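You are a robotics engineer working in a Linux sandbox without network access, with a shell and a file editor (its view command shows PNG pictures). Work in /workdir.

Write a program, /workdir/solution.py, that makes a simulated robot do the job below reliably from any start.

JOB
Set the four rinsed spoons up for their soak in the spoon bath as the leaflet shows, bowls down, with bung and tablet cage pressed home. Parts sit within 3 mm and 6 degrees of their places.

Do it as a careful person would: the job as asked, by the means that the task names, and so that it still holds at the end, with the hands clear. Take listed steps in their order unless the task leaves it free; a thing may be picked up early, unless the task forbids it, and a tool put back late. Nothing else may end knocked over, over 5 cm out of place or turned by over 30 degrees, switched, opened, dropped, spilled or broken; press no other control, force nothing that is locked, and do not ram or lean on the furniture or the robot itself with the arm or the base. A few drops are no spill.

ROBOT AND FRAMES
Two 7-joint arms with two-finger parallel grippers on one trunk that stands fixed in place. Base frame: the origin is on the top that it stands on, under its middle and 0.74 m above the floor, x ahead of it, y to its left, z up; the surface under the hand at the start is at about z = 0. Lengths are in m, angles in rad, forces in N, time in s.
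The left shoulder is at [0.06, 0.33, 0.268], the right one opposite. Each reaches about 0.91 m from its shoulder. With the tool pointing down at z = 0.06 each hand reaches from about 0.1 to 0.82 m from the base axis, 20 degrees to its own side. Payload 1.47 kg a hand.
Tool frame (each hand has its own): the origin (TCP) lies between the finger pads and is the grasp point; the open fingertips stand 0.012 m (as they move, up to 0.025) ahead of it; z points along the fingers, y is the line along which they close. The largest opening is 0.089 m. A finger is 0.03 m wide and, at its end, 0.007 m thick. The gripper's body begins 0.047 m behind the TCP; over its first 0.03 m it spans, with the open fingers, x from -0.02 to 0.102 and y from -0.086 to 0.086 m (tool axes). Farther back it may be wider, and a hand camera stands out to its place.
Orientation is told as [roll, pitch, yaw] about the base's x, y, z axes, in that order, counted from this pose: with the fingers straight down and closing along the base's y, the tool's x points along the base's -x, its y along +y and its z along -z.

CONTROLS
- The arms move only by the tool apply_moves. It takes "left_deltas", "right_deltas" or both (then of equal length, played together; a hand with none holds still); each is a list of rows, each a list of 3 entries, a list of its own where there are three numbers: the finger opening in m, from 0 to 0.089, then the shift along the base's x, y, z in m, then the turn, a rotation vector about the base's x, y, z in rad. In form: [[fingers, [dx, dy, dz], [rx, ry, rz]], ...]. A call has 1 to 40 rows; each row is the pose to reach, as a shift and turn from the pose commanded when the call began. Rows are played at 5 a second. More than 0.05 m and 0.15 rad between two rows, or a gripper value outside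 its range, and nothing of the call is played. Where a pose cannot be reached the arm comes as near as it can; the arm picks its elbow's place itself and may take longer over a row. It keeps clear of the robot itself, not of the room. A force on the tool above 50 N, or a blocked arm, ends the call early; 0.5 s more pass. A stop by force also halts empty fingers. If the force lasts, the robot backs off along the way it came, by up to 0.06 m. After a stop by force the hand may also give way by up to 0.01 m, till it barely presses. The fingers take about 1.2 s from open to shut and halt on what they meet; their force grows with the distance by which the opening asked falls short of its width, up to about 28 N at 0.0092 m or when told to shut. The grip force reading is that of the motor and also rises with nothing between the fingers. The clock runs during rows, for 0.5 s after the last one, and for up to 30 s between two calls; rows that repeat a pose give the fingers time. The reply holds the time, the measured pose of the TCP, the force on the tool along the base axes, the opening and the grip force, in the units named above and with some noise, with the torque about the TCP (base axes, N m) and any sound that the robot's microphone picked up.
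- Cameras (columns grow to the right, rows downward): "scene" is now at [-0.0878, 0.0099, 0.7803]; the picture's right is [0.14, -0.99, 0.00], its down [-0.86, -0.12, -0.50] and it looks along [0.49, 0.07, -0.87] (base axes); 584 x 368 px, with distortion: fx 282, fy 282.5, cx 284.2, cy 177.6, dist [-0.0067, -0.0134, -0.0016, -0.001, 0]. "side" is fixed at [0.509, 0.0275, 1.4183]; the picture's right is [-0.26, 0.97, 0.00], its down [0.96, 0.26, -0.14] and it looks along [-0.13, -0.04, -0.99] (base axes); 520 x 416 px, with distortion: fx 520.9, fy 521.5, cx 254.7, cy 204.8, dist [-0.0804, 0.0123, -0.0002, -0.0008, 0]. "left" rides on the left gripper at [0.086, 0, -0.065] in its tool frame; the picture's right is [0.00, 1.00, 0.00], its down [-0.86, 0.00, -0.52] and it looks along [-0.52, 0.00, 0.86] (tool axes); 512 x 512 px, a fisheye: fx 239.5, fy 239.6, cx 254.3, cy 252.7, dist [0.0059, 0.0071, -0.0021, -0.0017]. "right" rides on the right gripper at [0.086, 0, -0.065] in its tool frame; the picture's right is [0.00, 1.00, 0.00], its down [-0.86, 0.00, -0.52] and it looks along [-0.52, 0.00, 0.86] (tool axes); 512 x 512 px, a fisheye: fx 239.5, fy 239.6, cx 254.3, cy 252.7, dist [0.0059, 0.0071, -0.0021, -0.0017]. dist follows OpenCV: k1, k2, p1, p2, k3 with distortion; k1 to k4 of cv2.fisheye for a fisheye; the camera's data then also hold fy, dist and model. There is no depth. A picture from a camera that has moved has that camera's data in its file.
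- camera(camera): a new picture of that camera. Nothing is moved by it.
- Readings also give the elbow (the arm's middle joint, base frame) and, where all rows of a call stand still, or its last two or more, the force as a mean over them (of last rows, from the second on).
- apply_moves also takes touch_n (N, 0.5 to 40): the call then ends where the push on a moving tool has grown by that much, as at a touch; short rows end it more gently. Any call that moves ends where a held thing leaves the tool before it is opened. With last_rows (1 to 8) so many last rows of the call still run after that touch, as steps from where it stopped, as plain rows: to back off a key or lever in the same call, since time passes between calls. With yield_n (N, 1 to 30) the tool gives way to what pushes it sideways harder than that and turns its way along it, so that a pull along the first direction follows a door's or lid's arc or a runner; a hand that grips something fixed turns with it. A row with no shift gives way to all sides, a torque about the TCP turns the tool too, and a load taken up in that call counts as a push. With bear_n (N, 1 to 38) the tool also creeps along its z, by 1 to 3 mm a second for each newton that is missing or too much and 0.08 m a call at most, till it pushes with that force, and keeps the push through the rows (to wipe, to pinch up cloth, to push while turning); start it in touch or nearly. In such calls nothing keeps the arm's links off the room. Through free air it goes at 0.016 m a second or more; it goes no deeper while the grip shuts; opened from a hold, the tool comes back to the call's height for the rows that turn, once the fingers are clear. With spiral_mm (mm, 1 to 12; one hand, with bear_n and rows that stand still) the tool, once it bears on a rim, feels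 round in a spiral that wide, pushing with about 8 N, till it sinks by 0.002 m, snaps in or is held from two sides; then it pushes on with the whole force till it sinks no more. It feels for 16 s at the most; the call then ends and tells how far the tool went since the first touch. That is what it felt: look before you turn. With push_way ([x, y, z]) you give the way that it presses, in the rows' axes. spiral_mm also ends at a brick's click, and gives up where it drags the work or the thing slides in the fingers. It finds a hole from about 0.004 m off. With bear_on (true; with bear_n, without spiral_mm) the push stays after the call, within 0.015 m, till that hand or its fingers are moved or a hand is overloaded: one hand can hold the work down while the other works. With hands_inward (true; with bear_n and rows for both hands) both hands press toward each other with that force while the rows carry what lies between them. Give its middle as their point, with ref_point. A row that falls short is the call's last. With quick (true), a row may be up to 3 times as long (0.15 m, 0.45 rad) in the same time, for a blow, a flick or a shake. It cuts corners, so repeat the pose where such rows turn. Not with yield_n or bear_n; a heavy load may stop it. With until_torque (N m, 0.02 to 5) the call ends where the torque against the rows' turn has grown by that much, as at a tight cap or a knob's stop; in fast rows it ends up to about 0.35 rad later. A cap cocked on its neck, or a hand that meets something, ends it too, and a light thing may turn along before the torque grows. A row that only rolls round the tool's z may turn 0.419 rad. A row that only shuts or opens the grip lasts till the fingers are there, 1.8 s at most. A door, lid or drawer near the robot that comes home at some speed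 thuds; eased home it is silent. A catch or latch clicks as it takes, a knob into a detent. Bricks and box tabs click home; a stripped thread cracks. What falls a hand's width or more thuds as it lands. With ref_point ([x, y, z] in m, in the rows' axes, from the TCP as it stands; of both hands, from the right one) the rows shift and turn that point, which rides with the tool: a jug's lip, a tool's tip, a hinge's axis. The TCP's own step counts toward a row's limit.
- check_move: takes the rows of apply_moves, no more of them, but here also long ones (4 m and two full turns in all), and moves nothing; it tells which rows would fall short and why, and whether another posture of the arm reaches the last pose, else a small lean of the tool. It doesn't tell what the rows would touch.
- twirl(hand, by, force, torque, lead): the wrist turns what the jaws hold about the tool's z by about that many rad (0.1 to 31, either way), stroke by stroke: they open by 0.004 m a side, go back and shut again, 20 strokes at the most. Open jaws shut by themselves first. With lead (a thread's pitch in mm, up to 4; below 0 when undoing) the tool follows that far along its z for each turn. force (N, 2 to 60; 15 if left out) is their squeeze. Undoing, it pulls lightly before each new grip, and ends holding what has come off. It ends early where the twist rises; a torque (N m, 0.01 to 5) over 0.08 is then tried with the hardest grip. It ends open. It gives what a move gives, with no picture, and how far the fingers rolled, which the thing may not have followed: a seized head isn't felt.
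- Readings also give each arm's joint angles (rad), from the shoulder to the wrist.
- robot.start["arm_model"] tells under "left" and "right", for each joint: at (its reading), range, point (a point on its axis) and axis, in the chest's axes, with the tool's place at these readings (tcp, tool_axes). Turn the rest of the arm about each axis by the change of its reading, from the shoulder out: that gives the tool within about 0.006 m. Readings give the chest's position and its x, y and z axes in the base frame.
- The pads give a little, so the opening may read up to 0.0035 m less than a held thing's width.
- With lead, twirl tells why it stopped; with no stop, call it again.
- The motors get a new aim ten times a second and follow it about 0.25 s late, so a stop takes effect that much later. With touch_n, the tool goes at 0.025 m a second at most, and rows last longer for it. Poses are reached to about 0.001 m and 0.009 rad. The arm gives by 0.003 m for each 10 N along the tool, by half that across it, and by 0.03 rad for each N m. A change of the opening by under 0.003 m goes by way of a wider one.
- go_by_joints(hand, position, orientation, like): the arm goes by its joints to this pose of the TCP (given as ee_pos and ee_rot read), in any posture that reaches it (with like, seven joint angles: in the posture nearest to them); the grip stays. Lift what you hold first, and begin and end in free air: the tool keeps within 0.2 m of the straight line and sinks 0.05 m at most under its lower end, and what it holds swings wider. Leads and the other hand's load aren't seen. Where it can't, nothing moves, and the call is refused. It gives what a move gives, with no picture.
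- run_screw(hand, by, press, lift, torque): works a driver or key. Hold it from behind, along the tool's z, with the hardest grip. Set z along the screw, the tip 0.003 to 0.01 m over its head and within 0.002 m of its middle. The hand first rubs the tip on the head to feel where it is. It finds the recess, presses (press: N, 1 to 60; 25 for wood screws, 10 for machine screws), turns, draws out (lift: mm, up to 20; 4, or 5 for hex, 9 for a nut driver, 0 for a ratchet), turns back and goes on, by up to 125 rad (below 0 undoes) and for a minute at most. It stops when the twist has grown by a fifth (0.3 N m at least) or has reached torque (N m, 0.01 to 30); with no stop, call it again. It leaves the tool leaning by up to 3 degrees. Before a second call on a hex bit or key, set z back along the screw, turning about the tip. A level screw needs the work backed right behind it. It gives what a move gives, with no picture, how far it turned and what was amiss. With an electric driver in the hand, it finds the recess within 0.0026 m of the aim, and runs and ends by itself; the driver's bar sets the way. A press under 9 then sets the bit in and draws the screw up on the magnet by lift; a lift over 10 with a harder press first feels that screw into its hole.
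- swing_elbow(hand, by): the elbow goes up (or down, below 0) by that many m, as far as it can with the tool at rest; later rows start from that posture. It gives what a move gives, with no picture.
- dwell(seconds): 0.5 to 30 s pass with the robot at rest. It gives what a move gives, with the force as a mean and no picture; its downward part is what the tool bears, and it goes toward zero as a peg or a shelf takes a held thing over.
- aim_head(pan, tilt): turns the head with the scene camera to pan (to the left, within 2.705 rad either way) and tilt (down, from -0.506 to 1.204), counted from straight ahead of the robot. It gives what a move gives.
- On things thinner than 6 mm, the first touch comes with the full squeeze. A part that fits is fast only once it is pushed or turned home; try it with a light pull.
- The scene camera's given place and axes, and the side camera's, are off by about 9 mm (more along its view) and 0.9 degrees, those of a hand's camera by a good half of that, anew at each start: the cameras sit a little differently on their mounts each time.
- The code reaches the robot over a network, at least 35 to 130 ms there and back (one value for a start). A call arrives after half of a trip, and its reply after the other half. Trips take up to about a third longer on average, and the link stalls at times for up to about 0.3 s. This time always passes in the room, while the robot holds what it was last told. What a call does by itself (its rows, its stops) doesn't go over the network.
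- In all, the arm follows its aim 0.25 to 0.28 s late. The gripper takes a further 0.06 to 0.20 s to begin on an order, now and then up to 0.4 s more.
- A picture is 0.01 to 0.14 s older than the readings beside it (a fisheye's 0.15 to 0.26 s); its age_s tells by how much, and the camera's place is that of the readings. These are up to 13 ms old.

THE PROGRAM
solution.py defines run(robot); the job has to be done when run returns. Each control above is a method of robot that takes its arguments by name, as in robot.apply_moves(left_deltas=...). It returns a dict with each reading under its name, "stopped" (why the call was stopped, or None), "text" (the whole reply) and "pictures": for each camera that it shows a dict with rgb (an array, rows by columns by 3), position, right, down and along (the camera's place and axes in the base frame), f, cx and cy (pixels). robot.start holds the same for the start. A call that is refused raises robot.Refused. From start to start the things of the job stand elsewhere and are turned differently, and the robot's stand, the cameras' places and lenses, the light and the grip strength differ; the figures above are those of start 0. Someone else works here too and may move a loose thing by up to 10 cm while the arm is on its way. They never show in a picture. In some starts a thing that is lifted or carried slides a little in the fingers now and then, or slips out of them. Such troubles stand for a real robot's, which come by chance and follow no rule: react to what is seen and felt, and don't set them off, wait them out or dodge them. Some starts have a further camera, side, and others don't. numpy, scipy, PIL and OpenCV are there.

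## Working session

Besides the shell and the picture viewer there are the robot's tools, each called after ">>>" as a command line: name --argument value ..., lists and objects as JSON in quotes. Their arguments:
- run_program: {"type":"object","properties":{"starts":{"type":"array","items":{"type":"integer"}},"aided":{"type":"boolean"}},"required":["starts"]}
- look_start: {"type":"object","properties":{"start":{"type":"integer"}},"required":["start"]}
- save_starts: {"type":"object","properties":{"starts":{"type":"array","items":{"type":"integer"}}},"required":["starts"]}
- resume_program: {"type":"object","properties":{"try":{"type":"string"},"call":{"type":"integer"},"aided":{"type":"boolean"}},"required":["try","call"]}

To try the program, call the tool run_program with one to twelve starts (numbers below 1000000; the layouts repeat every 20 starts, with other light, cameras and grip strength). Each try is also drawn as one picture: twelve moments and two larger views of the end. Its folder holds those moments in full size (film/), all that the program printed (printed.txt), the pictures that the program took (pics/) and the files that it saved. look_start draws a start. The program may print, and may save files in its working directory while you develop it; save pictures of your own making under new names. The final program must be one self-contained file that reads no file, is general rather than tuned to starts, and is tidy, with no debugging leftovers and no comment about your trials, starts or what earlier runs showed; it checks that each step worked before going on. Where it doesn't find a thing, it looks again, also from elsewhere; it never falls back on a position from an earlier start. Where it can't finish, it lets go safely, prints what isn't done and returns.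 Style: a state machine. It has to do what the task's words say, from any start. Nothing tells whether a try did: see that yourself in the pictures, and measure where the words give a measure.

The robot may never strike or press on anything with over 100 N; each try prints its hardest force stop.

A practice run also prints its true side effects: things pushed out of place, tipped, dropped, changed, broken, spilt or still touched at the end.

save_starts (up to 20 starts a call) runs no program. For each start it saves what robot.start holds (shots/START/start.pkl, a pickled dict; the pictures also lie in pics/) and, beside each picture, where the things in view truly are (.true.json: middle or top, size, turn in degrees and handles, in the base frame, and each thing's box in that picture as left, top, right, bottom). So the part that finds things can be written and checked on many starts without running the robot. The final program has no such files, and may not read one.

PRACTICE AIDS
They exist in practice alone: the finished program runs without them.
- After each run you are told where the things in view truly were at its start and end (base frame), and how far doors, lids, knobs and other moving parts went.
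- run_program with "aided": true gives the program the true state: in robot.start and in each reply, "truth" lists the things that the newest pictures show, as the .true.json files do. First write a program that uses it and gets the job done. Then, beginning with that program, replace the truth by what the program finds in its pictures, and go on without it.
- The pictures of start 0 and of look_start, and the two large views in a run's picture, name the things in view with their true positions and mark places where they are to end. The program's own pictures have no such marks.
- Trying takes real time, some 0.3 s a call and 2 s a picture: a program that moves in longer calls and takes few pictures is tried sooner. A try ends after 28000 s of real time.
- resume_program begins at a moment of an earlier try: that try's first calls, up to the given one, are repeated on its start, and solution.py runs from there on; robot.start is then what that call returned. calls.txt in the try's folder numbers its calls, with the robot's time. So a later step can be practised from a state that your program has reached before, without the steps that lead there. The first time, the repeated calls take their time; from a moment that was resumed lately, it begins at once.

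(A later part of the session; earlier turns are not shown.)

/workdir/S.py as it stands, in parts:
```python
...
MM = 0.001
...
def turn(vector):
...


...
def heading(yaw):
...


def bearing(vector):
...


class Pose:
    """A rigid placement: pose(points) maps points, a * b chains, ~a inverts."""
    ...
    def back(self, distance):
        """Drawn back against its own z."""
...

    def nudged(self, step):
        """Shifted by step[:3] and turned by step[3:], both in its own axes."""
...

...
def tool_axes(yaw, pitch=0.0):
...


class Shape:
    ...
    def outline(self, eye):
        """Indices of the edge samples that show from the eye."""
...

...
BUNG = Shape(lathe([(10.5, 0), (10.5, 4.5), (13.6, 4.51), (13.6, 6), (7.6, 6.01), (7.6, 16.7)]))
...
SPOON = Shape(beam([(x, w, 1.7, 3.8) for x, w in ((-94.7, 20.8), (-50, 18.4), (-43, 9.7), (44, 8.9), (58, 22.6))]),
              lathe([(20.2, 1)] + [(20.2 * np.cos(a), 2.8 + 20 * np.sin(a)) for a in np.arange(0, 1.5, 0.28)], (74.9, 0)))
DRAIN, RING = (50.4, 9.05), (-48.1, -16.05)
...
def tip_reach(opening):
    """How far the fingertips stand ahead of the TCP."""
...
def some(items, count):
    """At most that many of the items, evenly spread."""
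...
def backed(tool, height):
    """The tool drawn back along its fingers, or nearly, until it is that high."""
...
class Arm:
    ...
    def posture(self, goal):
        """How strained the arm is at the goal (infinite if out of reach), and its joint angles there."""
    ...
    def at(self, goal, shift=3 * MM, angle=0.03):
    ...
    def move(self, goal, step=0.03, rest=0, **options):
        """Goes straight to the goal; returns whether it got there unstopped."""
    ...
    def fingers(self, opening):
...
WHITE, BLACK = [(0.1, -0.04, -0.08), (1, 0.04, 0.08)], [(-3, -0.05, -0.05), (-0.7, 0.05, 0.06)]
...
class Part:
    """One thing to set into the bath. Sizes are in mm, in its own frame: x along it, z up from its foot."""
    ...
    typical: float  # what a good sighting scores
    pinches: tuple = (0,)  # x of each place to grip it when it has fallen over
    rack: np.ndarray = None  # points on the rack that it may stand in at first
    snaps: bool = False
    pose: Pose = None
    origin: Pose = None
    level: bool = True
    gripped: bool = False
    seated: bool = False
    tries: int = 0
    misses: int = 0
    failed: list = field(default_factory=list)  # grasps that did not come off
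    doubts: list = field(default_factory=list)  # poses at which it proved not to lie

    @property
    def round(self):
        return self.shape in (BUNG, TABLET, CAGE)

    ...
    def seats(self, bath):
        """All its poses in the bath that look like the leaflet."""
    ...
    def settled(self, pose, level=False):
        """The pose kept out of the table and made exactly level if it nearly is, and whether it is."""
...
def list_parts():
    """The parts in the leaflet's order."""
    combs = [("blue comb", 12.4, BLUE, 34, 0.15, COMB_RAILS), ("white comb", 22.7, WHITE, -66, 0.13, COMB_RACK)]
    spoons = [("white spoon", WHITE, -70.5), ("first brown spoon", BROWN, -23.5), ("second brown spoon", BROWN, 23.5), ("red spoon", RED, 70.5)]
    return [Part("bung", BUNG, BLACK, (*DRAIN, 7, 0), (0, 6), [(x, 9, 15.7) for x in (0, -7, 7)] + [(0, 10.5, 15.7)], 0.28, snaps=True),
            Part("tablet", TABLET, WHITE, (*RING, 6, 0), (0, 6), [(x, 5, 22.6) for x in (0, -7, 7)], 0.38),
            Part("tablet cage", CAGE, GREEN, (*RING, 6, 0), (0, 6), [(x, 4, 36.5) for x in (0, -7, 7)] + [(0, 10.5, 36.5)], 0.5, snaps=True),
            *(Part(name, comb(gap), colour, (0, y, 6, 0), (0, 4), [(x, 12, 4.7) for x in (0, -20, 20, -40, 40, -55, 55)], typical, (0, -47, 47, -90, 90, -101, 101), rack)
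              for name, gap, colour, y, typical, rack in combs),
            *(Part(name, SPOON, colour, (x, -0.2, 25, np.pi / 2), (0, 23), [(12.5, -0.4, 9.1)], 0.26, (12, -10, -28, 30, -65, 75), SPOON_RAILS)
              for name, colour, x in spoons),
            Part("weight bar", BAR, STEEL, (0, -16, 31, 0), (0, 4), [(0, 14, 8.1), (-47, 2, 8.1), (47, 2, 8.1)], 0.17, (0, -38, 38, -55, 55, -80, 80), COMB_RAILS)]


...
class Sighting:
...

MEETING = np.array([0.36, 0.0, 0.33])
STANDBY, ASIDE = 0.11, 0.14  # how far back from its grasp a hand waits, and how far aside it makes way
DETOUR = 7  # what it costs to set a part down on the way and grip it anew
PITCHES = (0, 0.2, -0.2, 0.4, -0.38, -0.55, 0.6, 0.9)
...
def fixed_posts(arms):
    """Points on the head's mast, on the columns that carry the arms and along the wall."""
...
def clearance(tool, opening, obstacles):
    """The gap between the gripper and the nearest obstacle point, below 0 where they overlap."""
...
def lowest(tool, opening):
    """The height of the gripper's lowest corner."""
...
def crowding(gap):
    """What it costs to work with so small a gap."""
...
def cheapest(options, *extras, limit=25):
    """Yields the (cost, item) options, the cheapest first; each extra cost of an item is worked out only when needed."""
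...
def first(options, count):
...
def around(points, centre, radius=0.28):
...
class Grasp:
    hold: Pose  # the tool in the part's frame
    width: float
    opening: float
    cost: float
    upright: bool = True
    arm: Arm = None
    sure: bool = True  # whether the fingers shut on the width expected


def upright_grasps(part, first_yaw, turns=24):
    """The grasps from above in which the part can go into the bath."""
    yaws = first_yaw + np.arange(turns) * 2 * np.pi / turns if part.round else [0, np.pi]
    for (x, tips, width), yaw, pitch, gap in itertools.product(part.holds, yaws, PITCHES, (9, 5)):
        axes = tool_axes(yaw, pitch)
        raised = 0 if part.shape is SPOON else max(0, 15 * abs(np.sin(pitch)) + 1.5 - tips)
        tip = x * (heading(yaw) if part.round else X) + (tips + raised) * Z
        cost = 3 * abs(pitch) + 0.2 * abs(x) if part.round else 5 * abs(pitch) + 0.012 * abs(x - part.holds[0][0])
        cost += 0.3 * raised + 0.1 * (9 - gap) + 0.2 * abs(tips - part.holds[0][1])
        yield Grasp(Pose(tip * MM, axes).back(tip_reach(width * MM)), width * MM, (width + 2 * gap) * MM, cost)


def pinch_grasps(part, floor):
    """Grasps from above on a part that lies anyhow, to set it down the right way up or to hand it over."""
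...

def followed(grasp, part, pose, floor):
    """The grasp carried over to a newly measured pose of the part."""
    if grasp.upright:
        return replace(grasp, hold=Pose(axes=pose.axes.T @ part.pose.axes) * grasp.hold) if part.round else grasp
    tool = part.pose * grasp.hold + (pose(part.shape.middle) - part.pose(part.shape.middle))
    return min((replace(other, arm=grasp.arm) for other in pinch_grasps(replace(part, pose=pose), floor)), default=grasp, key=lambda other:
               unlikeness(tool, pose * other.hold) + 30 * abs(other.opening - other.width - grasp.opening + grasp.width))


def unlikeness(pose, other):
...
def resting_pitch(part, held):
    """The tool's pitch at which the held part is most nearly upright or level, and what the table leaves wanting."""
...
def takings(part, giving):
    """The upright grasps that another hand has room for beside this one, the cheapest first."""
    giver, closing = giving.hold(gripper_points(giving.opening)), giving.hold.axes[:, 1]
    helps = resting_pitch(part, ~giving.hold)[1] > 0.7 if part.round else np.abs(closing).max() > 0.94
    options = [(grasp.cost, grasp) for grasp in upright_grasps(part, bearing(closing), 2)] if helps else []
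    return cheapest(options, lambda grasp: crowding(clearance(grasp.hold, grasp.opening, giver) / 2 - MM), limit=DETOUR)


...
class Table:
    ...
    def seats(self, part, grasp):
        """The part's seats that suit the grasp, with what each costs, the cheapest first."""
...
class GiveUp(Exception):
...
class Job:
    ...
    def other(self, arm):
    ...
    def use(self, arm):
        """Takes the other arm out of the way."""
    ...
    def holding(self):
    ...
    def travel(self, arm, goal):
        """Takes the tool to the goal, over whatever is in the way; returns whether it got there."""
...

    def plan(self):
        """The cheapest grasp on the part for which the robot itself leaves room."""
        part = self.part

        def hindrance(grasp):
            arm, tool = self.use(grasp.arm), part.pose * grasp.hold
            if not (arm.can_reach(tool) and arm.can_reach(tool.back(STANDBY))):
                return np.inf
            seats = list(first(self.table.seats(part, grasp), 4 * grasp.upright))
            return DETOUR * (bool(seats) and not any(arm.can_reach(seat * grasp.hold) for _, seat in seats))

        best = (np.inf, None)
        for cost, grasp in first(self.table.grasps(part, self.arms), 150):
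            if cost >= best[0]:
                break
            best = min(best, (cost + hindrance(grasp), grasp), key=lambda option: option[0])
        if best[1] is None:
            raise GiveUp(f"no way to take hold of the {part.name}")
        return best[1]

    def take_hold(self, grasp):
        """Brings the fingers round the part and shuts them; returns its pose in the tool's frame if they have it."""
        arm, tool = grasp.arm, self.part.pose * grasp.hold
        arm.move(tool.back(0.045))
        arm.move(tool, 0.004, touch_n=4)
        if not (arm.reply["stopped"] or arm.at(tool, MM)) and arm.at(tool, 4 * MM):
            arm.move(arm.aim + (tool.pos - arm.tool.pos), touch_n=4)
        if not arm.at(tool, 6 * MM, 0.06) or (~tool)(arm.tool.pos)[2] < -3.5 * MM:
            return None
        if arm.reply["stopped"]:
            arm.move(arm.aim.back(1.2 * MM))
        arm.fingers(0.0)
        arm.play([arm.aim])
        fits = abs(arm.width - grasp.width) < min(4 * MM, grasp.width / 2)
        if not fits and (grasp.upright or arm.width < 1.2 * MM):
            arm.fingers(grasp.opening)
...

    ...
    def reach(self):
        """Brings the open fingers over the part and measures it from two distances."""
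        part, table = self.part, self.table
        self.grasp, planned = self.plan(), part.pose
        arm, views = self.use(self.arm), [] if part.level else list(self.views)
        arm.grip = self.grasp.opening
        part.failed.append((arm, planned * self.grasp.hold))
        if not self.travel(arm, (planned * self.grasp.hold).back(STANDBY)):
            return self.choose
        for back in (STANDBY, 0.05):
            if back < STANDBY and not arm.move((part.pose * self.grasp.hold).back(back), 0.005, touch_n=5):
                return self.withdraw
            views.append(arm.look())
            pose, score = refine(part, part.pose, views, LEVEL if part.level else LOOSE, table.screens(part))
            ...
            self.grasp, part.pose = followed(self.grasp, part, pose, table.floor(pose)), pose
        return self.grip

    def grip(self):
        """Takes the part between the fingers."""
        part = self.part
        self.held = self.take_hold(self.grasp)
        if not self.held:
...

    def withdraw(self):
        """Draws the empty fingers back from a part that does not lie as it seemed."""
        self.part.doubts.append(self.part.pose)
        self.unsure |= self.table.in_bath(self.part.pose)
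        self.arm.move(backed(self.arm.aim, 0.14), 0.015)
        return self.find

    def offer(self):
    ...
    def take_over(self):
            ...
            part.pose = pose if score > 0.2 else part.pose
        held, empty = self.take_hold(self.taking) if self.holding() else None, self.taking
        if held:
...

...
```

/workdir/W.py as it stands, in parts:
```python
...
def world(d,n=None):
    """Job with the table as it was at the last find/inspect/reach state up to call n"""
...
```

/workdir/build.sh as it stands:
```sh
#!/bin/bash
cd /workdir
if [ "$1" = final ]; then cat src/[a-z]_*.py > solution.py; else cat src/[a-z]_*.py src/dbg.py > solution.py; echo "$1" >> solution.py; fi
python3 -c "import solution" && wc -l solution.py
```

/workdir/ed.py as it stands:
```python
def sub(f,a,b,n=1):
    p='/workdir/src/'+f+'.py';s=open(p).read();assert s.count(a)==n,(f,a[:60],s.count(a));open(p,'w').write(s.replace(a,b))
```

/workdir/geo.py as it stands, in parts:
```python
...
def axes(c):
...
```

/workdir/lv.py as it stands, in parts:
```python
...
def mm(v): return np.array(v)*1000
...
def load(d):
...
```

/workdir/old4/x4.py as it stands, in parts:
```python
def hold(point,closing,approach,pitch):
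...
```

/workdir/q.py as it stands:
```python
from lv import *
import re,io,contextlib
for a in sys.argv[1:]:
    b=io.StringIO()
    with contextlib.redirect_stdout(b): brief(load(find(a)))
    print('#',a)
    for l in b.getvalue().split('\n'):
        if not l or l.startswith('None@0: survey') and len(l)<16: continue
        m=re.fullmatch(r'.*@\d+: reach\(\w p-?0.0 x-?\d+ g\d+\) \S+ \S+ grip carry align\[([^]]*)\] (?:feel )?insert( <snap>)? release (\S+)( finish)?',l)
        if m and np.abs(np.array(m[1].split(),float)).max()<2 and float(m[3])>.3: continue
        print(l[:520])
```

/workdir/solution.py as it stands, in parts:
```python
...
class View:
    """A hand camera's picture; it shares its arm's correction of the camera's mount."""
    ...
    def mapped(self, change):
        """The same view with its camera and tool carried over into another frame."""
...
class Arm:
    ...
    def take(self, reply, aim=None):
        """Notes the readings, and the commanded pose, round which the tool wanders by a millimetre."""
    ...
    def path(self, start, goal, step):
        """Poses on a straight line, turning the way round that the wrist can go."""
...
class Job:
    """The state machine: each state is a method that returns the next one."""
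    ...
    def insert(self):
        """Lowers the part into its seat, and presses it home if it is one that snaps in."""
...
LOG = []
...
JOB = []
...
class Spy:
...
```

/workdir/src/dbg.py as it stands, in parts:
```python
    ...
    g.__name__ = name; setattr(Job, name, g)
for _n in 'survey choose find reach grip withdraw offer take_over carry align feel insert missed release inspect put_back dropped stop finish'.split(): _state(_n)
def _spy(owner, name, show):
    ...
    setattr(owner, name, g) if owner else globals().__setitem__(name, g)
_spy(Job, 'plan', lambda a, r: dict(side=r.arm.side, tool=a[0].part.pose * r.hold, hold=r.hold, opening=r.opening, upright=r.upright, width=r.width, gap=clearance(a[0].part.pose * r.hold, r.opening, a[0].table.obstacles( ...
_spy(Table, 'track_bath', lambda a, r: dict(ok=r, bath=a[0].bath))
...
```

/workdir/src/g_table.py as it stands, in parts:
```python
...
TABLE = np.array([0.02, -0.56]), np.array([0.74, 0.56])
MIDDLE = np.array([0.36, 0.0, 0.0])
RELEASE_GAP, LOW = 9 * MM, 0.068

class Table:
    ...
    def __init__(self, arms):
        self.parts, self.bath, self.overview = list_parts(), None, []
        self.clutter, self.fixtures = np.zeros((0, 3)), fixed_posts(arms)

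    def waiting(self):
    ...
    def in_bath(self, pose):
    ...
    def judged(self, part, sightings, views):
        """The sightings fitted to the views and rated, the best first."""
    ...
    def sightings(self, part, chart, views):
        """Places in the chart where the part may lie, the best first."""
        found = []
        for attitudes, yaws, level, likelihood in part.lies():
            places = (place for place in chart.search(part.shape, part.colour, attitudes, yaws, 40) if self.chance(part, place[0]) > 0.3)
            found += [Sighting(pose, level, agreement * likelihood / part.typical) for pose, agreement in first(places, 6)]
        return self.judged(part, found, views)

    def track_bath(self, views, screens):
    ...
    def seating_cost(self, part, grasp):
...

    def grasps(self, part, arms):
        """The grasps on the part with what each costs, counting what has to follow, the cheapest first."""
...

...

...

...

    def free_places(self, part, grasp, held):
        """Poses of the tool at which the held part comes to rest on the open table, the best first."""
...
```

```bash
cd /workdir; cat > tmp_e.py <<'EOF'
from ed import sub
# --- planning
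sub('f_plan', '''    sure: bool = True  # whether the fingers shut on the width expected
''', '''    sure: bool = True  # whether the fingers shut on the width expected
    drag: np.ndarray = None  # for shut fingers that only press on the part: the shift by which they draw it
''')
sub('f_plan', '''def upright_grasps(part, first_yaw, turns=24):''', '''def upright_grasps(part, first_yaw, turns=24, gaps=(9, 5, 3)):''')
sub('f_plan', '''yaws, PITCHES, (9, 5)):''', '''yaws, PITCHES, gaps):''')
sub('f_plan', '''cost += 0.3 * raised + 0.1 * (9 - gap) + 0.2''', '''cost += 0.3 * raised + 0.025 * (9 - gap) ** 2 + 0.2''')
sub('f_plan', '''upright_grasps(part, bearing(closing), 2)]''', '''upright_grasps(part, bearing(closing), 2, (9, 5))]''')
sub('f_plan', '''def followed(grasp, part, pose, floor):
    """The grasp carried over to a newly measured pose of the part."""
    if grasp.upright:''', '''def presses(part, floor):
    """Poses of the tool, in the part's frame, at which the shut fingertips stand on a low stretch of it."""
    cloud, yaws = part.shape.cloud, bearing(part.pose.axes[:, 0]) + np.arange(8) * np.pi / 4
    for x, yaw, aside in itertools.product(part.pinches, yaws, (0, -9, 9)):
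        tool = Pose(part.pose(cloud[np.abs(cloud[:, 0] - x * MM) < 15 * MM].mean(0)), tool_axes(yaw)).nudged([aside * MM, 0, 0, 0, 0, 0])
        points = (~tool * part.pose)(cloud)
        top = points[(np.abs(points[:, :2]) < [15 * MM, 8 * MM]).all(1), 2].min(initial=1)
        if 0 < tool.pos[2] - top - floor < 0.026:
            yield 0.015 * abs(x) + 0.05 * abs(aside), ~part.pose * tool.back(tip_reach(0) - top)


def drags(outline, obstacles):
    """Level shifts that take the outline's points past the obstacles to where there is more room, the best first."""
    tree = cKDTree(obstacles[:, :2])

    def room(shift):
        return tree.query((outline + shift)[:, :2], distance_upper_bound=0.05)[0].clip(0, 0.05)

    before = room(0)
    shifts = [length * heading(angle) for length in (0.04, 0.08, 0.12) for angle in np.arange(24) * np.pi / 12]
    options = [(10 - 200 * room(0.8 * shift).mean() + 5 * np.linalg.norm(outline.mean(0) + shift - MIDDLE) + 5 * np.linalg.norm(shift), shift)
               for shift in shifts if room(shift).mean() > before.mean() + 2 * MM]
    return cheapest(options, lambda shift: np.inf if any((room(k * shift) < before.clip(0, 6 * MM) - 2.5 * MM).any()
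                                                         for k in np.linspace(0, 1, 16)) else 0)


def followed(grasp, part, pose, floor):
    """The grasp carried over to a newly measured pose of the part."""
    if grasp.drag is not None:
        return replace(grasp, hold=Pose(grasp.hold.pos, pose.axes.T @ part.pose.axes @ grasp.hold.axes))
    if grasp.upright:''')
sub('f_plan', '''MEETING = np.array([0.36, 0.0, 0.33])''', '''MIDDLE, MEETING = np.array([0.36, 0.0, 0.0]), np.array([0.36, 0.0, 0.33])''')
sub('g_table', '''MIDDLE = np.array([0.36, 0.0, 0.0])
''', '')
# --- parts
sub('e_parts', '''    seated: bool = False
''', '''    slid: bool = False  # whether the last try only drew it aside
    seated: bool = False
''')
sub('e_parts', '''    return [Part("bung", BUNG, BLACK, (*DRAIN, 7, 0), (0, 6), [(x, 9, 15.7) for x in (0, -7, 7)] +''', '''    places = (0, -7, 7, -10.5, 10.5)
    return [Part("bung", BUNG, BLACK, (*DRAIN, 7, 0), (0, 6), [(x, 9, 15.7) for x in places] +''')
sub('e_parts', '''[(x, 5, 22.6) for x in (0, -7, 7)]''', '''[(x, 5, 22.6) for x in places]''')
sub('e_parts', '''[(x, 4, 36.5) for x in (0, -7, 7)]''', '''[(x, 4, 36.5) for x in places]''')
# --- table
sub('g_table', '''        self.clutter, self.fixtures = np.zeros((0, 3)), fixed_posts(arms)
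''', '''        self.clutter, self.fixtures, self.columns = np.zeros((0, 3)), fixed_posts(arms), [arm.shoulder for arm in arms]
''')
sub('g_table', '''            found += [Sighting(pose, level, agreement * likelihood / part.typical) for pose, agreement in first(places, 6)]
        return self.judged(part, found, views)
''', '''            found += [(pose, level, agreement, likelihood / part.typical) for pose, agreement in first(places, 6)]

        def shared(pose):
            """The chart tells where a comb or the bar is, but not which way up."""
            return max(agreement for other, _, agreement, _ in found if np.linalg.norm((other(middle) - pose(middle))[:2]) < 12 * MM)

        return self.judged(part, [Sighting(pose, level, weight * (shared(pose) if part.spans_bath else agreement))
                                  for pose, level, agreement, weight in found], views)
''')
sub('g_table', '''        found = []
        for attitudes''', '''        found, middle = [], part.shape.middle
        for attitudes''')
s=open('src/g_table.py').read()
a=s.index('    def grasps(self, part, arms):');b=s.index('    def free_places(')
s=s[:a]+'''    def gap(self, part, grasp):
        return clearance(part.pose * grasp.hold, grasp.opening, self.obstacles(part))

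    def priced(self, part, arm, grasps, sequel):
        """The grasps with what each costs this arm, counting what has to follow, the cheapest first."""
        pose, obstacles = part.pose, around(self.obstacles(part), part.pose.pos)

        def effort(grasp):
            tool = pose * grasp.hold
            repeats = sum(0.3 + 2 * np.exp(-4 * unlikeness(tool, old) ** 2) for other, old in part.failed if other is arm)
            return repeats + 3 * max(0, -arm.outward * tool.pos[1]) + 20 * tool.axes[2, 1] ** 2

        return cheapest([(grasp.cost, replace(grasp, arm=arm)) for grasp in grasps], effort,
                        lambda grasp: crowding(clearance(pose * grasp.hold, grasp.opening, obstacles)),
                        lambda grasp: max(arm.posture((pose * grasp.hold).back(back))[0] for back in (0, STANDBY)), sequel, limit=35)

    def grasps(self, part, arm):
        """The ways in which the arm can take hold of the part, the cheapest first."""
        pose, floor = part.pose, self.floor(part.pose)
        grasps = [] if part.round and part.level else list(pinch_grasps(part, floor))
        if part.level or not part.round:
            column = min(self.columns, key=lambda column: np.linalg.norm(column - pose.pos))
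            grasps += [grasp for grasp in upright_grasps(part, bearing((~pose)(column))) if (pose * grasp.hold).axes[2, 2] < -0.55
                       and lowest(pose * grasp.hold, grasp.opening) > floor - 1.5 * MM]

        def sequel(grasp):
            if grasp.upright:
                return self.seating_cost(part, grasp)
            unturned = 6 * resting_pitch(part, ~grasp.hold)[1] if part.round else DETOUR
            return min(unturned, next(takings(part, grasp), [np.inf])[0])

        return self.priced(part, arm, grasps, sequel)

    def slides(self, part, arm):
        """The ways in which the arm can draw the part into the open under its fingertips, the cheapest first."""
        obstacles, holds = around(self.obstacles(part), part.pose.pos, 0.35), list(presses(part, self.floor(part.pose)))
        grasps = [Grasp(hold, 0, 0, cost + extra, upright=False, drag=shift)
                  for cost, shift in first(drags(part.pose(some(part.shape.cloud, 80)), obstacles), 8) for extra, hold in holds]

        def sequel(grasp):
            way = [part.pose * grasp.hold + k * grasp.drag for k in np.linspace(0, 1, 9)]
            gap = min(clearance(tool, 0, obstacles) for tool in way)
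            return crowding(gap) + arm.posture(way[-1])[0] if gap > 0 else np.inf

        return self.priced(part, arm, grasps, sequel)

'''+s[b:]
open('src/g_table.py','w').write(s)
# --- job
sub('h_job', '''    def plan(self):
        """The cheapest grasp on the part for which the robot itself leaves room."""''', '''    def plan(self, ways):
        """The cheapest of the ways to get at the part for which the robot itself leaves room, if any."""''')
sub('h_job', '''        for cost, grasp in first(self.table.grasps(part, self.arms), 150):''', '''        for cost, grasp in heapq.merge(*(first(ways(part, arm), 75) for arm in self.arms), key=lambda option: option[0]):''')
sub('h_job', '''        if best[1] is None:
            raise GiveUp(f"no way to take hold of the {part.name}")
''', '')
sub('h_job', '''    def take_hold(self, grasp):
        """Brings the fingers round the part and shuts them; returns its pose in the tool's frame if they have it."""
        arm, tool = grasp.arm, self.part.pose * grasp.hold
''', '''    def enclose(self, grasp):
        """Brings the open fingers round the part; returns whether they got there."""
        arm, tool = grasp.arm, self.part.pose * grasp.hold
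''')
sub('h_job', '''        if not arm.at(tool, 6 * MM, 0.06) or (~tool)(arm.tool.pos)[2] < -3.5 * MM:
            return None
''', '''        return arm.at(tool, 6 * MM, 0.06) and (~tool)(arm.tool.pos)[2] > -3.5 * MM

    def take_hold(self, grasp):
        """Shuts the fingers; returns the part's pose in the tool's frame if they have it."""
        arm, tool = grasp.arm, self.part.pose * grasp.hold
''')
sub('h_job', '''        """Brings the open fingers over the part and measures it from two distances."""
        part, table = self.part, self.table
        self.grasp, planned = self.plan(), part.pose
        arm, views = self.use(self.arm), [] if part.level else list(self.views)
        arm.grip = self.grasp.opening
        part.failed.append((arm, planned * self.grasp.hold))
        if not self.travel(arm, (planned * self.grasp.hold).back(STANDBY)):
            return self.choose
''', '''        """Brings the fingers over the part and measures it from two distances."""
        part, table = self.part, self.table
        grasp = self.plan(table.grasps)
        if not (part.slid or grasp and table.gap(part, grasp) > (len(part.failed) - 3 * part.round) * MM):
            grasp = self.plan(table.slides) or grasp
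        if not grasp:
            part.doubts.append(part.pose)
            return self.find
        self.grasp, part.slid = grasp, grasp.drag is not None
        arm, views = self.use(grasp.arm), [] if part.level else list(self.views)
        arm.grip = grasp.opening
        part.failed.append((arm, part.pose * grasp.hold))
        if not self.travel(arm, (part.pose * grasp.hold).back(STANDBY)):
            return self.choose
''')
sub('h_job', '''0.005, touch_n=5):
                return self.withdraw
''', '''0.005, touch_n=5):
                return self.retreat
''')
sub('h_job', '''        return self.grip

    def grip(self):
        """Takes the part between the fingers."""
        part = self.part
        self.held''', '''        return self.slide if part.slid else self.grip

    def slide(self):
        """Presses the shut fingertips on a part that lies too cramped to be gripped, and draws it into the open."""
        arm, tool = self.arm, self.part.pose * self.grasp.hold
        if arm.move(tool.back(0.012), 0.006, touch_n=3):
            arm.move(tool.back(-6 * MM), 0.0015, touch_n=2)
        if not (arm.reply["stopped"] and arm.at(tool, 4 * MM)):
            return self.withdraw
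        arm.move(arm.aim + self.grasp.drag, 0.004, bear_n=4)
        arm.move(backed(arm.aim, 0.14), 0.015)
        self.part.failed, self.part.gripped = [], True
        self.unsure |= self.table.in_bath(tool)
        return self.find

    def grip(self):
        """Takes the part between the fingers."""
        part = self.part
        if not self.enclose(self.grasp):
            return self.withdraw if self.arm.reply["stopped"] and self.table.gap(part, self.grasp) > 3 * MM else self.retreat
        self.held''')
sub('h_job', '''    def withdraw(self):
        """Draws the empty fingers back from a part that does not lie as it seemed."""
        self.part.doubts.append(self.part.pose)
        self.unsure |= self.table.in_bath(self.part.pose)
        self.arm.move(backed(self.arm.aim, 0.14), 0.015)
        return self.find
''', '''    def retreat(self):
        """Draws the empty fingers back from a grasp for which there proved to be no room."""
        self.unsure |= self.table.in_bath(self.part.pose)
        self.arm.move(backed(self.arm.aim, 0.14), 0.015)
        return self.choose

    def withdraw(self):
        """Draws back from a part that does not lie as it seemed."""
        self.retreat()
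        self.part.doubts.append(self.part.pose)
        return self.find
''')
sub('h_job', '''self.take_hold(self.taking) if self.holding() else None, self.taking''', '''self.take_hold(self.taking) if self.holding() and self.enclose(self.taking) else None, self.taking''')
sub('dbg', "grip withdraw offer", "grip slide retreat withdraw offer")
sub('dbg', "_spy(Job, 'plan', lambda a, r: dict(side=r.arm.side,", "_spy(Job, 'plan', lambda a, r: dict(none=True) if r is None else dict(drag=r.drag, side=r.arm.side,")
EOF
python3 tmp_e.py && ./build.sh && cat lv.py | head -60
```

```text
1828 solution.py
"""log viewer: lv.py dir [from_n to_n] ; brief by default"""
import sys,json,glob,numpy as np,cv2
np.set_printoptions(linewidth=200,suppress=True,precision=1)
NAMES={'bung':'drain bung','tablet':'sterilising tablet','tablet cage':'tablet cage','blue comb':'blue comb','white comb':'white comb','white spoon':'white dosing spoon','first brown spoon':'brown dosing spoon','second brown spoon':'brown dosing spoon','red spoon':'red dosing spoon','weight bar':'steel weight bar'}
def find(a):
    g=sorted(glob.glob(f'/workdir/runs/*{a}')+glob.glob(f'/workdir/data/*{a}'),key=lambda s:s.split('/')[-1]);return g[-1]
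def mm(v): return np.array(v)*1000
def yaw(p): a=np.array(p['axes']);return np.degrees(np.arctan2(a[1,0],a[0,0]))
def tilt(p): return np.degrees(np.arccos(min(1,np.array(p['axes'])[2,2])))
def ps(p): return 'None' if not p else f"{mm(p['pos'])} y{yaw(p):.1f} t{tilt(p):.1f}"
def load(d):
    L=json.load(open(d+'/log.json'));fs=[f for f in sorted(glob.glob(d+'/pics/*.png'),key=lambda f:int(f.split('/')[-1].split('_')[0])) if 'scene' not in f and '/000_' not in f and 'side' not in f]
    name=None
    for e in L:
        if e['tag']=='state': name=e['name']
        if 'pic' in e: e['file']=fs[e['pic']-1] if e['pic']<=len(fs) else None
        e['part']=name
    return L
def brief(L):
    line='';cur=0
    for e in L:
        t=e['tag']
        if t=='state':
            if e['name']!=cur and e['state']!='choose':
                print(line);cur=e['name'];line=f"{cur}@{e['n']}:"
            if e['state']!='choose': line+=' '+e['state']
        elif t=='plan':
            a=np.array(e['tool']['axes']);line+=f"({e['side'][0]}{'' if e.get('upright',1) else ' PINCH'} p{np.arcsin(a[2,0]):.1f} x{e['hold']['pos'][0]*1000:.0f} g{e['gap']*1000:.0f})"
        elif t=='held_pose':
            dd=mm(e['best']['pos'])-mm(e['held']['pos']);line+=f"{dd}"
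        elif t=='judged' and cur: line+=f" q{e['found'][0][0]:.2f}/t{tilt(e['found'][0][1]):.0f}" if e['found'] else ' q-'
        elif t=='giveup': line+=' GIVEUP'
        elif t=='refine': line+=f" {e['score']:.2f}"
        elif t=='call' and e['stop'] and 'touch_n' not in e['opt']: line+=f" !{e['n']}:{str(e['stop'])[:25]}"
        elif t=='call' and e['heard']: line+=f" <{str(e['heard'])[:14]}>"
        elif t=='refused': line+=f" refused{e['n']}"
        elif t=='track_bath' and not e['ok']: line+=' nobath'
    print(line)
def full(L,a,b):
    n=0
    for e in L:
        n=e.get('n',n);t=e['tag']
        if not a<=n<=b: continue
        if 'pic' in e:
            ts=[u for u in e['truth'] if u['name'] in(NAMES.get(e['part']),'spoon bath')]
            print(n,'pic',e['pic'],e['side'][0],*[f"| {u['name'][:9]} {mm(u['centre'])} y{u['yaw']} t{u['tilt']} f{u['foot_top_z'][0]*1000:.0f}" for u in ts])
        elif t=='state': print(n,'==',e['state'],e['name'],ps(e['pose']) if e['state'] in('reach','grip','find','choose') else '')
        elif t=='call': print(n,e['call'][:5],e['side'][0],f"t{e['t']:.0f}",mm(e['pos']),np.round(e['rot'],2).tolist(),f"w{e['w']*1000:.1f}",np.array(e['F']),*[x for x in(e['opt'],e['stop'] and str(e['stop'])[:30],e['heard']) if x],*[x[:90] for x in e['text'] if x and 'short' in x])
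        elif t=='check': print(n,'check',e['text'][:70].replace('\n',' '))
        elif t=='refused': print(n,'refused',e['why'][:100])
        elif t=='refine': print('   refine',e['name'],ps(e['pose']),f"{e['score']:.2f}")
        elif t=='track_bath': print('   bath',e['ok'],ps(e['bath']))
        elif t=='held_pose': print('   held',mm(e['held']['pos']),mm(e['best']['pos']))
        elif t=='plan': print('   plan',e['side'],mm(e['tool']['pos']),mm(e['hold']['pos']),f"gap {e['gap']*1000:.0f}")
        elif t=='judged': print('   sight',e['name'],*[f"| {q:.2f} {ps(p)}" for q,p,*_ in e['found'][:3]])
        elif t not in('cpu','parts'): print('  ',t,{k:v for k,v in e.items() if k not in('tag','part','poses')})
if __name__=='__main__':
    L=load(find(sys.argv[1]))
    full(L,int(sys.argv[2]),int(sys.argv[3])) if len(sys.argv)>2 else brief(L)
```

```bash
cd /workdir; cat > tmp_e.py <<'EOF'
from ed import sub
sub('f_plan', '''    for x, yaw, aside in itertools.product(part.pinches, yaws, (0, -9, 9)):
''', '''    on_floor = part.pose(cloud)[:, 2].min() < floor + 3 * MM
    for x, yaw, aside in itertools.product(part.pinches if on_floor else (), yaws, (0, -9, 9)):
''')
sub('f_plan', "stand on a low stretch of it.", "stand on a low stretch of it; each with its cost.")
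sub('h_job', '''        if not grasp:
            part.doubts.append(part.pose)
            return self.find
        self.grasp, part.slid = grasp, grasp.drag is not None
        arm, views = self.use(grasp.arm), [] if part.level else list(self.views)
''', '''        part.slid = grasp is not None and grasp.drag is not None
        if not grasp:
            part.doubts.append(part.pose)
            return self.find
        self.grasp, arm, views = grasp, self.use(grasp.arm), [] if part.level else list(self.views)
''')
sub('h_job', "self.part.failed, self.part.gripped = [], True", "self.part.failed = []")
s=open('lv.py').read()
s=s.replace("        elif t=='plan':\n            a=","        elif t=='plan' and e.get('none'): line+='(none)'\n        elif t=='plan':\n            a=").replace("{'' if e.get('upright',1) else ' PINCH'}","{'' if e.get('upright',1) else ' DRAG'+str(mm(e['drag'][:2]).round()) if e.get('drag') else ' PINCH'}").replace("        elif t=='plan': print(","        elif t=='plan' and not e.get('none'): print(")
open('lv.py','w').write(s)
EOF
python3 tmp_e.py && ./build.sh final && cp solution.py S.py && ./build.sh; cat U.py | head -20; python3 q.py 026_start77 026_start67 | cut -c1-400
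```

```text
1745 solution.py
1829 solution.py
from T import *
from lv import load,find,NAMES,ps as _ps
def view(e,L):
    m=[u for u in L if u['tag']=='parts'][0]
    c=json.load(open(e['file'][:-4]+'.json'));c['rgb']=cv2.imread(e['file'])[:,:,::-1]
    v=View(c,Pose(e['pos'],e['axes']),e['w'],np.array(m['mounts'][e['side']])).mapped(Pose(-np.array(m['bias'][e['side']])));v.e=e;return v
def triples(L):
    P=[e for e in L if 'pic' in e and e['tag']=='survey'];out=[]
    for a,b,c in zip(P,P[1:],P[2:]):
        if abs(np.linalg.norm(np.subtract(a['pos'],b['pos']))-.04)<.005 and abs(np.linalg.norm(np.subtract(a['pos'],c['pos']))-.04)<.005 and a['side']==c['side']: out.append((a,b,c))
    return out
def pp(p): return _ps(dict(pos=p.pos,axes=p.axes))
SURVEYS=['016_start0']+['018_start%d'%k for k in (3,4,5,7,10,14,17,26)]
# 026_start77
bung@101: reach(r p-0.2 x0 g-0) 0.62 0.51 grip withdraw find q0.60/t0 q0.61/t0 reach(l p0.2 x0 g0) 0.31 0.36 grip withdraw find q0.55/t166 q0.50/t0 q0.54/t168 q0.49/t0 q0.51/t0 q0.49/t0 q0.11/t77 q0.22/t180 q0.32/t175 q0.28/t178 q0.21/t176 refused359 refused360 q0.18/t86 q0.27/t146 reach(l p-0.2 x0 g0) 0.64 0.52 grip withdraw find q0.56/t169 q0.44/t169 q0.59/t169 q0.43/t167 q0.47/t172 q0.41/t172 !
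blue comb@992: reach(l p0.0 x0 g8) 0.65 0.67 grip carry align[-4.  -1.2 -0.2] feel insert release 0.61
white spoon@1069: reach(r p0.0 x12 g6) 0.58 0.59 grip carry align dropped find q1.18/t162 q1.00/t162 inspect reach(l PINCH p-0.0 x-72 g20) 0.55 0.55 grip offer take_over 0.37 0.41 carry align[-0.6  0.  -0.6] insert release 0.63
first brown spoon@1192: reach(r p0.0 x12 g6) 0.71 0.70 grip carry !1212:stopped in row 8 (right h put_back dropped find q1.90/t0 q1.56/t0 inspect 0.67 reach(r p0.0 x12 g-7) 0.74 0.74 grip withdraw find q0.89/t0 q0.79/t0 reach(r p0.0 x12 g-7) 0.79 0.78 grip withdraw find q0.69/t0 q0.62/t0 reach(l p0.0 x12 g-7) 0.73 0.70 grip withdraw find q0.62/t0 q0.56/t0 reach(l p0.0 x12 g-7) 0.74 0.75 grip withd
# 026_start67
tablet cage@168: reach GIVEUP stop finish
```

```bash
cd /workdir; cat > t_slide.py <<'EOF'
from W import *
rng=np.random.default_rng(int(sys.argv[1]))
def best(j,ways,p): return min(((c,g) for a in j.arms for c,g in first(ways(p,a),1)),key=lambda o:o[0],default=(None,None))
tot=0
for run in sys.argv[2:]:
    j,T,L=world(run,101)
    for p in T.parts[:3]: p.pose=p.seats(T.bath)[0];p.seated=True
    for p in (T.parts[3],T.parts[5],T.parts[9]):
        ob=T.obstacles(p);tree=cKDTree(ob[:,:2]);home=p.pose;n=0;j.part=p
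        while n<7:
            roll=rng.choice([0,np.pi]) if p.shape is SPOON else np.pi/2
            q=Pose([rng.uniform(.14,.56),rng.uniform(-.36,.36),0],turn(rng.uniform(0,6.3)*Z)@turn(roll*X));q+=-q(p.shape.points)[:,2].min()*Z
            d=tree.query(q(p.shape.cloud)[:,:2])[0]
            if not .002<d.min() or d.mean()>.03 or T.in_bath(q): continue
            n+=1;tot+=1;p.pose,p.level=p.settled(q);t=time.time();c,g=best(j,T.grasps,p);gap=g and 1000*T.gap(p,g);t1=time.time()
            if g and gap>0: continue
            c2,s=best(j,T.slides,p);t2=time.time()
            msg=f"{run} {p.name} roll{roll:.0f} {(q.pos*1000).round()} gap {gap and round(gap,1)} {t1-t:.1f}s "
            if s:
                sg=T.gap(p,s);p.pose=p.pose+.75*s.drag;c3,g3=best(j,T.grasps,p)
                msg+=f"slide c{c2:.1f} {s.arm.side} x{s.hold.pos[0]*1000:.0f} g{sg*1000:.0f} {(s.drag*1000).round()} {t2-t1:.1f}s -> gap {g3 and round(1000*T.gap(p,g3),1)}"
            print(msg,flush=True)
        p.pose=home;p.level=True
print(tot)
EOF
(python3 t_slide.py 0 026_start77 026_start67 026_start65 > /tmp/a.txt 2>&1 & python3 t_slide.py 1 026_start72 026_start75 026_start70 > /tmp/b.txt 2>&1; wait); cat /tmp/a.txt /tmp/b.txt; python3 lv.py 026_start77 1205 1290 | grep -E "==|plan|sight" | head -20
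```

```text
026_start77 blue comb roll2 [ 255. -120.    2.] gap -3.5 0.3s slide c8.0 left x0 g8 [-80.   0.   0.] 0.8s -> gap 5.800000190734863
026_start77 white spoon roll0 [ 142. -291.   -1.] gap -3.0 1.3s 
026_start67 blue comb roll2 [ 147. -283.    2.] gap -1.100000023841858 0.6s slide c10.2 left x103 g14 [-10. -39.   0.] 4.7s -> gap 11.300000190734863
026_start67 white spoon roll0 [ 162. -311.   -1.] gap -4.400000095367432 2.3s 
026_start65 blue comb roll2 [341.  -0.   2.] gap -0.800000011920929 0.4s slide c5.2 left x48 g9 [77. 21.  0.] 1.0s -> gap 6.900000095367432
026_start65 blue comb roll2 [ 551. -339.    2.] gap -5.900000095367432 0.4s 
026_start65 white spoon roll0 [ 481. -270.   -1.] gap -8.399999618530273 1.5s 
026_start65 white spoon roll3 [ 397. -305.   23.] gap -3.799999952316284 1.9s slide c6.8 right x75 g10 [57. 57.  0.] 2.9s -> gap 6.099999904632568
026_start65 white spoon roll0 [ 390. -272.   -1.] gap -1.899999976158142 0.2s slide c5.2 right x-9 g17 [-28. -28.   0.] 6.2s -> gap -4.699999809265137
63
026_start72 blue comb roll2 [224. -69.   2.] gap -2.299999952316284 0.4s slide c2.1 left x0 g17 [-40.   0.   0.] 0.4s -> gap 9.300000190734863
026_start72 blue comb roll2 [192. -93.   2.] gap -0.699999988079071 0.4s slide c2.5 left x0 g18 [-40.   0.   0.] 1.1s -> gap 8.800000190734863
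026_start72 white spoon roll0 [212. 233.  -1.] gap -1.7999999523162842 2.0s slide c4.2 right x-9 g15 [ -60. -104.    0.] 16.9s -> gap 14.100000381469727
026_start72 white spoon roll0 [ 239. -359.   -1.] gap -0.5 0.5s slide c5.2 right x75 g11 [ 21. -77.   0.] 42.4s -> gap 21.899999618530273
026_start75 blue comb roll2 [ 472. -351.    2.] gap -0.800000011920929 0.6s slide c4.0 right x0 g10 [ 31. 116.   0.] 6.2s -> gap 10.5
026_start75 blue comb roll2 [ 466. -246.    2.] gap -2.4000000953674316 0.7s slide c3.7 right x-6 g8 [40. 69.  0.] 4.6s -> gap 5.199999809265137
026_start75 white spoon roll0 [447. 342.  -1.] gap -52.29999923706055 0.3s 
026_start75 weight bar roll2 [197. -12.   4.] gap -6.800000190734863 0.4s slide c2.8 right x1 g12 [-31. 116.   0.] 0.7s -> gap 6.0
026_start70 blue comb roll2 [179.  21.   2.] gap -31.700000762939453 0.5s slide c3.6 right x-47 g17 [-40.  69.   0.] 3.0s -> gap 5.400000095367432
026_start70 blue comb roll2 [ 415. -334.    2.] gap -4.400000095367432 0.3s 
026_start70 white spoon roll3 [312. 319.  23.] gap -17.200000762939453 8.5s slide c3.5 left x-9 g18 [116.  31.   0.] 23.5s -> gap 23.100000381469727
026_start70 white spoon roll0 [433. -34.  -1.] gap -7.699999809265137 0.3s slide c3.7 right x12 g11 [ 21. -77.   0.] 1.2s -> gap -0.10000000149011612
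63
1208 == carry first brown spoon 
1212 == put_back first brown spoon 
1212 == dropped first brown spoon 
1212 == find first brown spoon [266.9  -0.6  83.9] y2.1 t0.4
   sight first brown spoon | 1.90 [ 280.  -100.5   -1.7] y-0.4 t0.0 | 1.53 [ 279.9 -101.    -2. ] y-0.3 t7.1 | 0.75 [ 279.7 -100.1    4.2] y-0.2 t171.5
   sight first brown spoon | 1.56 [ 279.9 -100.6   -0.8] y-0.3 t0.1 | 1.45 [ 279.9 -100.7   -0.8] y-0.4 t1.8 | 0.76 [ 280.  -101.    -0.6] y-0.5 t7.5
1241 == choose first brown spoon [ 279.9 -100.6    0. ] y-0.3 t0.0
1241 == inspect first brown spoon 
1253 == choose first brown spoon [ 279.9 -100.6    0. ] y-0.3 t0.0
1253 == reach first brown spoon [ 279.9 -100.6    0. ] y-0.3 t0.0
   plan right [ 292.4 -100.7   24.6] [12.5  0.  24.6] gap -7
1264 == grip first brown spoon [ 280.  -100.8   -0.9] y-0.4 t0.1
1266 == withdraw first brown spoon 
1267 == find first brown spoon [ 280.  -100.8   -0.9] y-0.4 t0.1
   sight first brown spoon | 0.89 [ 281.5 -100.1   -1.2] y-0.4 t0.0 | 0.81 [ 281.5 -100.2   -1.4] y-0.4 t2.1 | 0.44 [281.4 -99.7   4.7] y-0.3 t173.9
```

```bash
cd /workdir; ls runs | tail -20; sed -n '1250,1256p' runs/026_start77/calls.txt | cut -c1-200; cat T.py | head -20
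cat > tmp_resume.py <<'EOF'

def run(robot):
    import sys; sys.path.insert(0, '/workdir'); import lv
    d = '/workdir/data/' + RUN; L = lv.load(d); m = [u for u in L if u['tag'] == 'parts'][0]
    robot = Spy(robot); robot.start = {**pickle.load(open('/workdir/shots/%d/start.pkl' % (int(RUN.split('start')[1]) % 20), 'rb')), **robot.start}
    job = Job(robot); JOB.append(job); T = job.table
    for a in job.arms: a.mount, a.bias = np.array(m['mounts'][a.side]), np.array(m['bias'][a.side]); a.take(robot.start)
    z = np.load(d + '/clutter.npz'); T.clutter, T.fixtures = z['clutter'].astype(float), z['fixtures'].astype(float)
    P = [e for e in L if 'pic' in e and e['tag'] == 'survey']
    def view(e):
        c = json.load(open(e['file'][:-4] + '.json')); c['rgb'] = cv2.imread(e['file'])[:, :, ::-1]
        return View(c, Pose(e['pos'], e['axes']), e['w'], np.array(m['mounts'][e['side']])).mapped(Pose(-np.array(m['bias'][e['side']])))
    T.overview = [view(a) for a, b, c in zip(P, P[1:], P[2:]) if abs(np.linalg.norm(np.subtract(a['pos'], b['pos'])) - .04) < .005 and abs(np.linalg.norm(np.subtract(a['pos'], c['pos'])) - .04) < .005]
    e = [e for e in L if e['tag'] == 'state' and 'poses' in e and e['n'] <= CALL][-1]; T.bath = Pose(**e['bath'])
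    for p in T.parts:
        p.origin, p.pose, p.seated = Pose(**m['poses'][p.name]), Pose(**e['poses'][p.name]), p.name in e['seated']
        if p.name == e['name']: job.part, p.level, p.gripped = p, e['level'], True
    job.survey = job.choose
    try: job.run()
    except Exception: print(traceback.format_exc()[-900:])
    finally: json.dump(LOG, open('log.json', 'w'))
EOF
./build.sh "RUN, CALL, UNTIL = '026_start77', 1253, 'second brown spoon'"; cat tmp_resume.py >> solution.py; python3 -c "import solution"
```

```text
024_start0
025_start36
025_start42
025_start46
025_start60
025_start61
025_start63
026_start64
026_start65
026_start67
026_start68
026_start69
026_start70
026_start71
026_start72
026_start73
026_start74
026_start75
026_start77
027_start77
1250 1495.2 s check_move
1251 1495.2 s check_move
1252 1495.3 s check_move
1253 1498.3 s apply_moves
1254 1499.0 s apply_moves
1255 1500.1 s dwell
1256 1500.1 s camera
import sys,os,json,glob,time,pickle,numpy as np,cv2
np.set_printoptions(linewidth=200,suppress=True,precision=2)
src=''.join(open(f).read() for f in sorted(glob.glob('/workdir/src/[a-z]_*.py')))
open('/workdir/S.py','w').write(src)
from S import *
from dat import pics
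from mont import mont,enh,grid
RUNS=sorted(glob.glob('/workdir/data/01[01]_start*'))
def mkview(e,mounts):
    c=json.load(open(e['file'][:-4]+'.json'));c['rgb']=cv2.imread(e['file'])[:,:,::-1]
    v=View(c,Pose(e['pos'],e['axes']),e['w'],mounts[e['side']]);v.e=e;return v
def tpose(t):
    return Pose([*t['centre'][:2],t['foot_top_z'][0]],turn(np.radians(t['yaw'])*Z))
def truth0(P,name):
    for e in P:
        ts=[t for t in e['truth'] if t['name']==name]
        if ts: return ts
def draw(v,items,scale=2,box=None,mask=False):
    im=cv2.resize(enh(v.rgb[:,:,::-1]),None,fx=scale,fy=scale,interpolation=cv2.INTER_CUBIC)
    if mask:
1829 solution.py
```

>>> resume_program --try "026_start77" --call 1253

```text
start 77: the program ran to its end; ended at 1977 s after 376 calls; force stops 0; side effects: none; picture: runs/028_start77/film.png
truly, at the start (base frame, m): spoon bath middle [0.265, 0.032, 0.026], turned -87.0 degrees; sterilising tablet middle [0.472, -0.097, 0.007], turned 83.0 degrees; blue comb middle [0.284, 0.18, 0.021], turned 0.0 degrees; white comb middle [0.284, 0.225, 0.021], turned 0.0 degrees; steel weight bar middle [0.242, 0.301, 0.019], turned 18.0 degrees; white dosing spoon middle [0.284, -0.207, 0.034], turned 0.0 degrees; brown dosing spoon middle [0.284, -0.317, 0.034], turned 0.0 degrees; brown dosing spoon middle [0.284, -0.152, 0.034], turned 0.0 degrees; red dosing spoon middle [0.284, -0.262, 0.034], turned 0.0 degrees; drain bung middle [0.194, -0.128, 0.008], turned 107.0 degrees; tablet cage middle [0.474, 0.195, 0.009], turned -163.0 degrees; handle board middle [0.399, 0.435, 0.089], turned 0.0 degrees; spoon soak leaflet middle [0.624, -0.026, 0.133], turned -91.0 degrees; short divider middle [0.399, 0.475, 0.037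], turned 0.0 degrees; green bottle cap middle [0.236, 0.38, 0.008], turned 90.0 degrees; short divider middle [0.399, 0.515, 0.037], turned 0.0 degrees
truly, at the end (base frame, m): spoon bath middle [0.265, 0.032, 0.026], turned -87.0 degrees; sterilising tablet middle [0.247, 0.078, 0.013], turned -71.0 degrees; blue comb middle [0.299, 0.033, 0.023], turned -87.0 degrees; white comb middle [0.199, 0.028, 0.023], turned -87.0 degrees; steel weight bar middle [0.242, 0.301, 0.019], turned 18.0 degrees; white dosing spoon middle [0.261, 0.102, 0.036], turned 3.0 degrees; brown dosing spoon middle [0.284, -0.317, 0.034], turned 0.0 degrees; brown dosing spoon middle [0.263, 0.055, 0.036], turned 3.0 degrees; red dosing spoon middle [0.284, -0.262, 0.034], turned 0.0 degrees; drain bung middle [0.277, -0.018, 0.015], turned 110.0 degrees; tablet cage middle [0.246, 0.079, 0.015], turned -87.0 degrees; handle board middle [0.399, 0.435, 0.089], turned 0.0 degrees; short divider middle [0.399, 0.515, 0.037], turned 0.0 degrees; short divider middle [0.399, 0.475, 0.037], turned 0.0 degrees; yellow bottle cap middle [0.236, 0.52, 0.008], turned 90.0 degrees; gift box leaflet middle [0.513, -0.59, 0.133], turned -90.0 degrees
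truly, parts that move: red gift box left lid wing turns from 90 (shut) to 0 (open) degrees: 0 at the start, 0 to 0 on the way, 0 at the end; red gift box lid turns from 90 (shut) to 0 (open) degrees: -0 at the start, -0 to -0 on the way, -0 at the end; red gift box lid flap turns from 90 (shut) to 0 (open) degrees: 0 at the start, 0 to 0 on the way, 0 at the end; red gift box left back ear turns from 90 (shut) to 0 (open) degrees: 0 at the start, 0 to 0 on the way, 0 at the end; red gift box left side turns from 90 (shut) to 0 (open) degrees: 0 at the start, 0 to 0 on the way, 0 at the end; red gift box left front ear turns from 90 (shut) to 0 (open) degrees: -0 at the start, -0 to -0 on the way, -0 at the end; red gift box back wall turns from 90 (shut) to 0 (open) degrees: -0 at the start, -0 to -0 on the way, -0 at the end
Not in place: second brown spoon, red spoon, weight bar.
```

```bash
cd /workdir; python3 lv.py 028_start77; python3 lv.py 028_start77 0 400 | grep -A9 "== slide" | cut -c1-220 | head -60
```

```text
first brown spoon@0: reach(r p0.0 x12 g-7)(r DRAG[80.  0.] p0.0 x12 g8) 0.07 withdraw retreat find q1.70/t0 q1.54/t0 reach(r p0.0 x12 g4) 0.79 0.78 grip put_back !59:stopped in row 5 (right h dropped find q1.80/t0 q1.67/t0 inspect 0.67
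white spoon@106: reach(l p-0.0 x12 g-1)(none) 0.72 0.69 grip retreat inspect reach(r p-0.0 x12 g-3)(none) 0.72 0.72 grip retreat inspect reach(l p0.0 x12 g-1)(none) 0.61 0.62 grip retreat inspect reach(r p0.0 x12 g-4)(none) 0.62 0.66 grip retreat inspect reach(l p-0.0 x12 g-2)(none) 0.71 0.71 grip retreat inspect reach(r p-0.0 x12 g-3)(none) 0.72 0.72 grip retreat inspect reach(l p0.0 x12 g-2)(none) 0.61 0.63 grip retreat inspect reach(r p0.0 x12 g-5)(none) 0.64 0.64 grip retreat inspect reach(l p-0.0 x12 g-3)(none) 0.69 0.70 grip retreat inspect reach(r p0.2 x8 g-2)(none) 0.70 0.67 grip carry align[ 0.3 -0.4 -0.2] insert release 0.65
first brown spoon@284: reach(r p0.0 x12 g6) 0.71 0.68 grip put_back find q2.19/t0 q2.06/t0 reach(l p0.0 x12 g23) 0.74 0.74 grip carry align[ 0.1 -0.2  0.1] insert release 0.71
second brown spoon@374: finish
```

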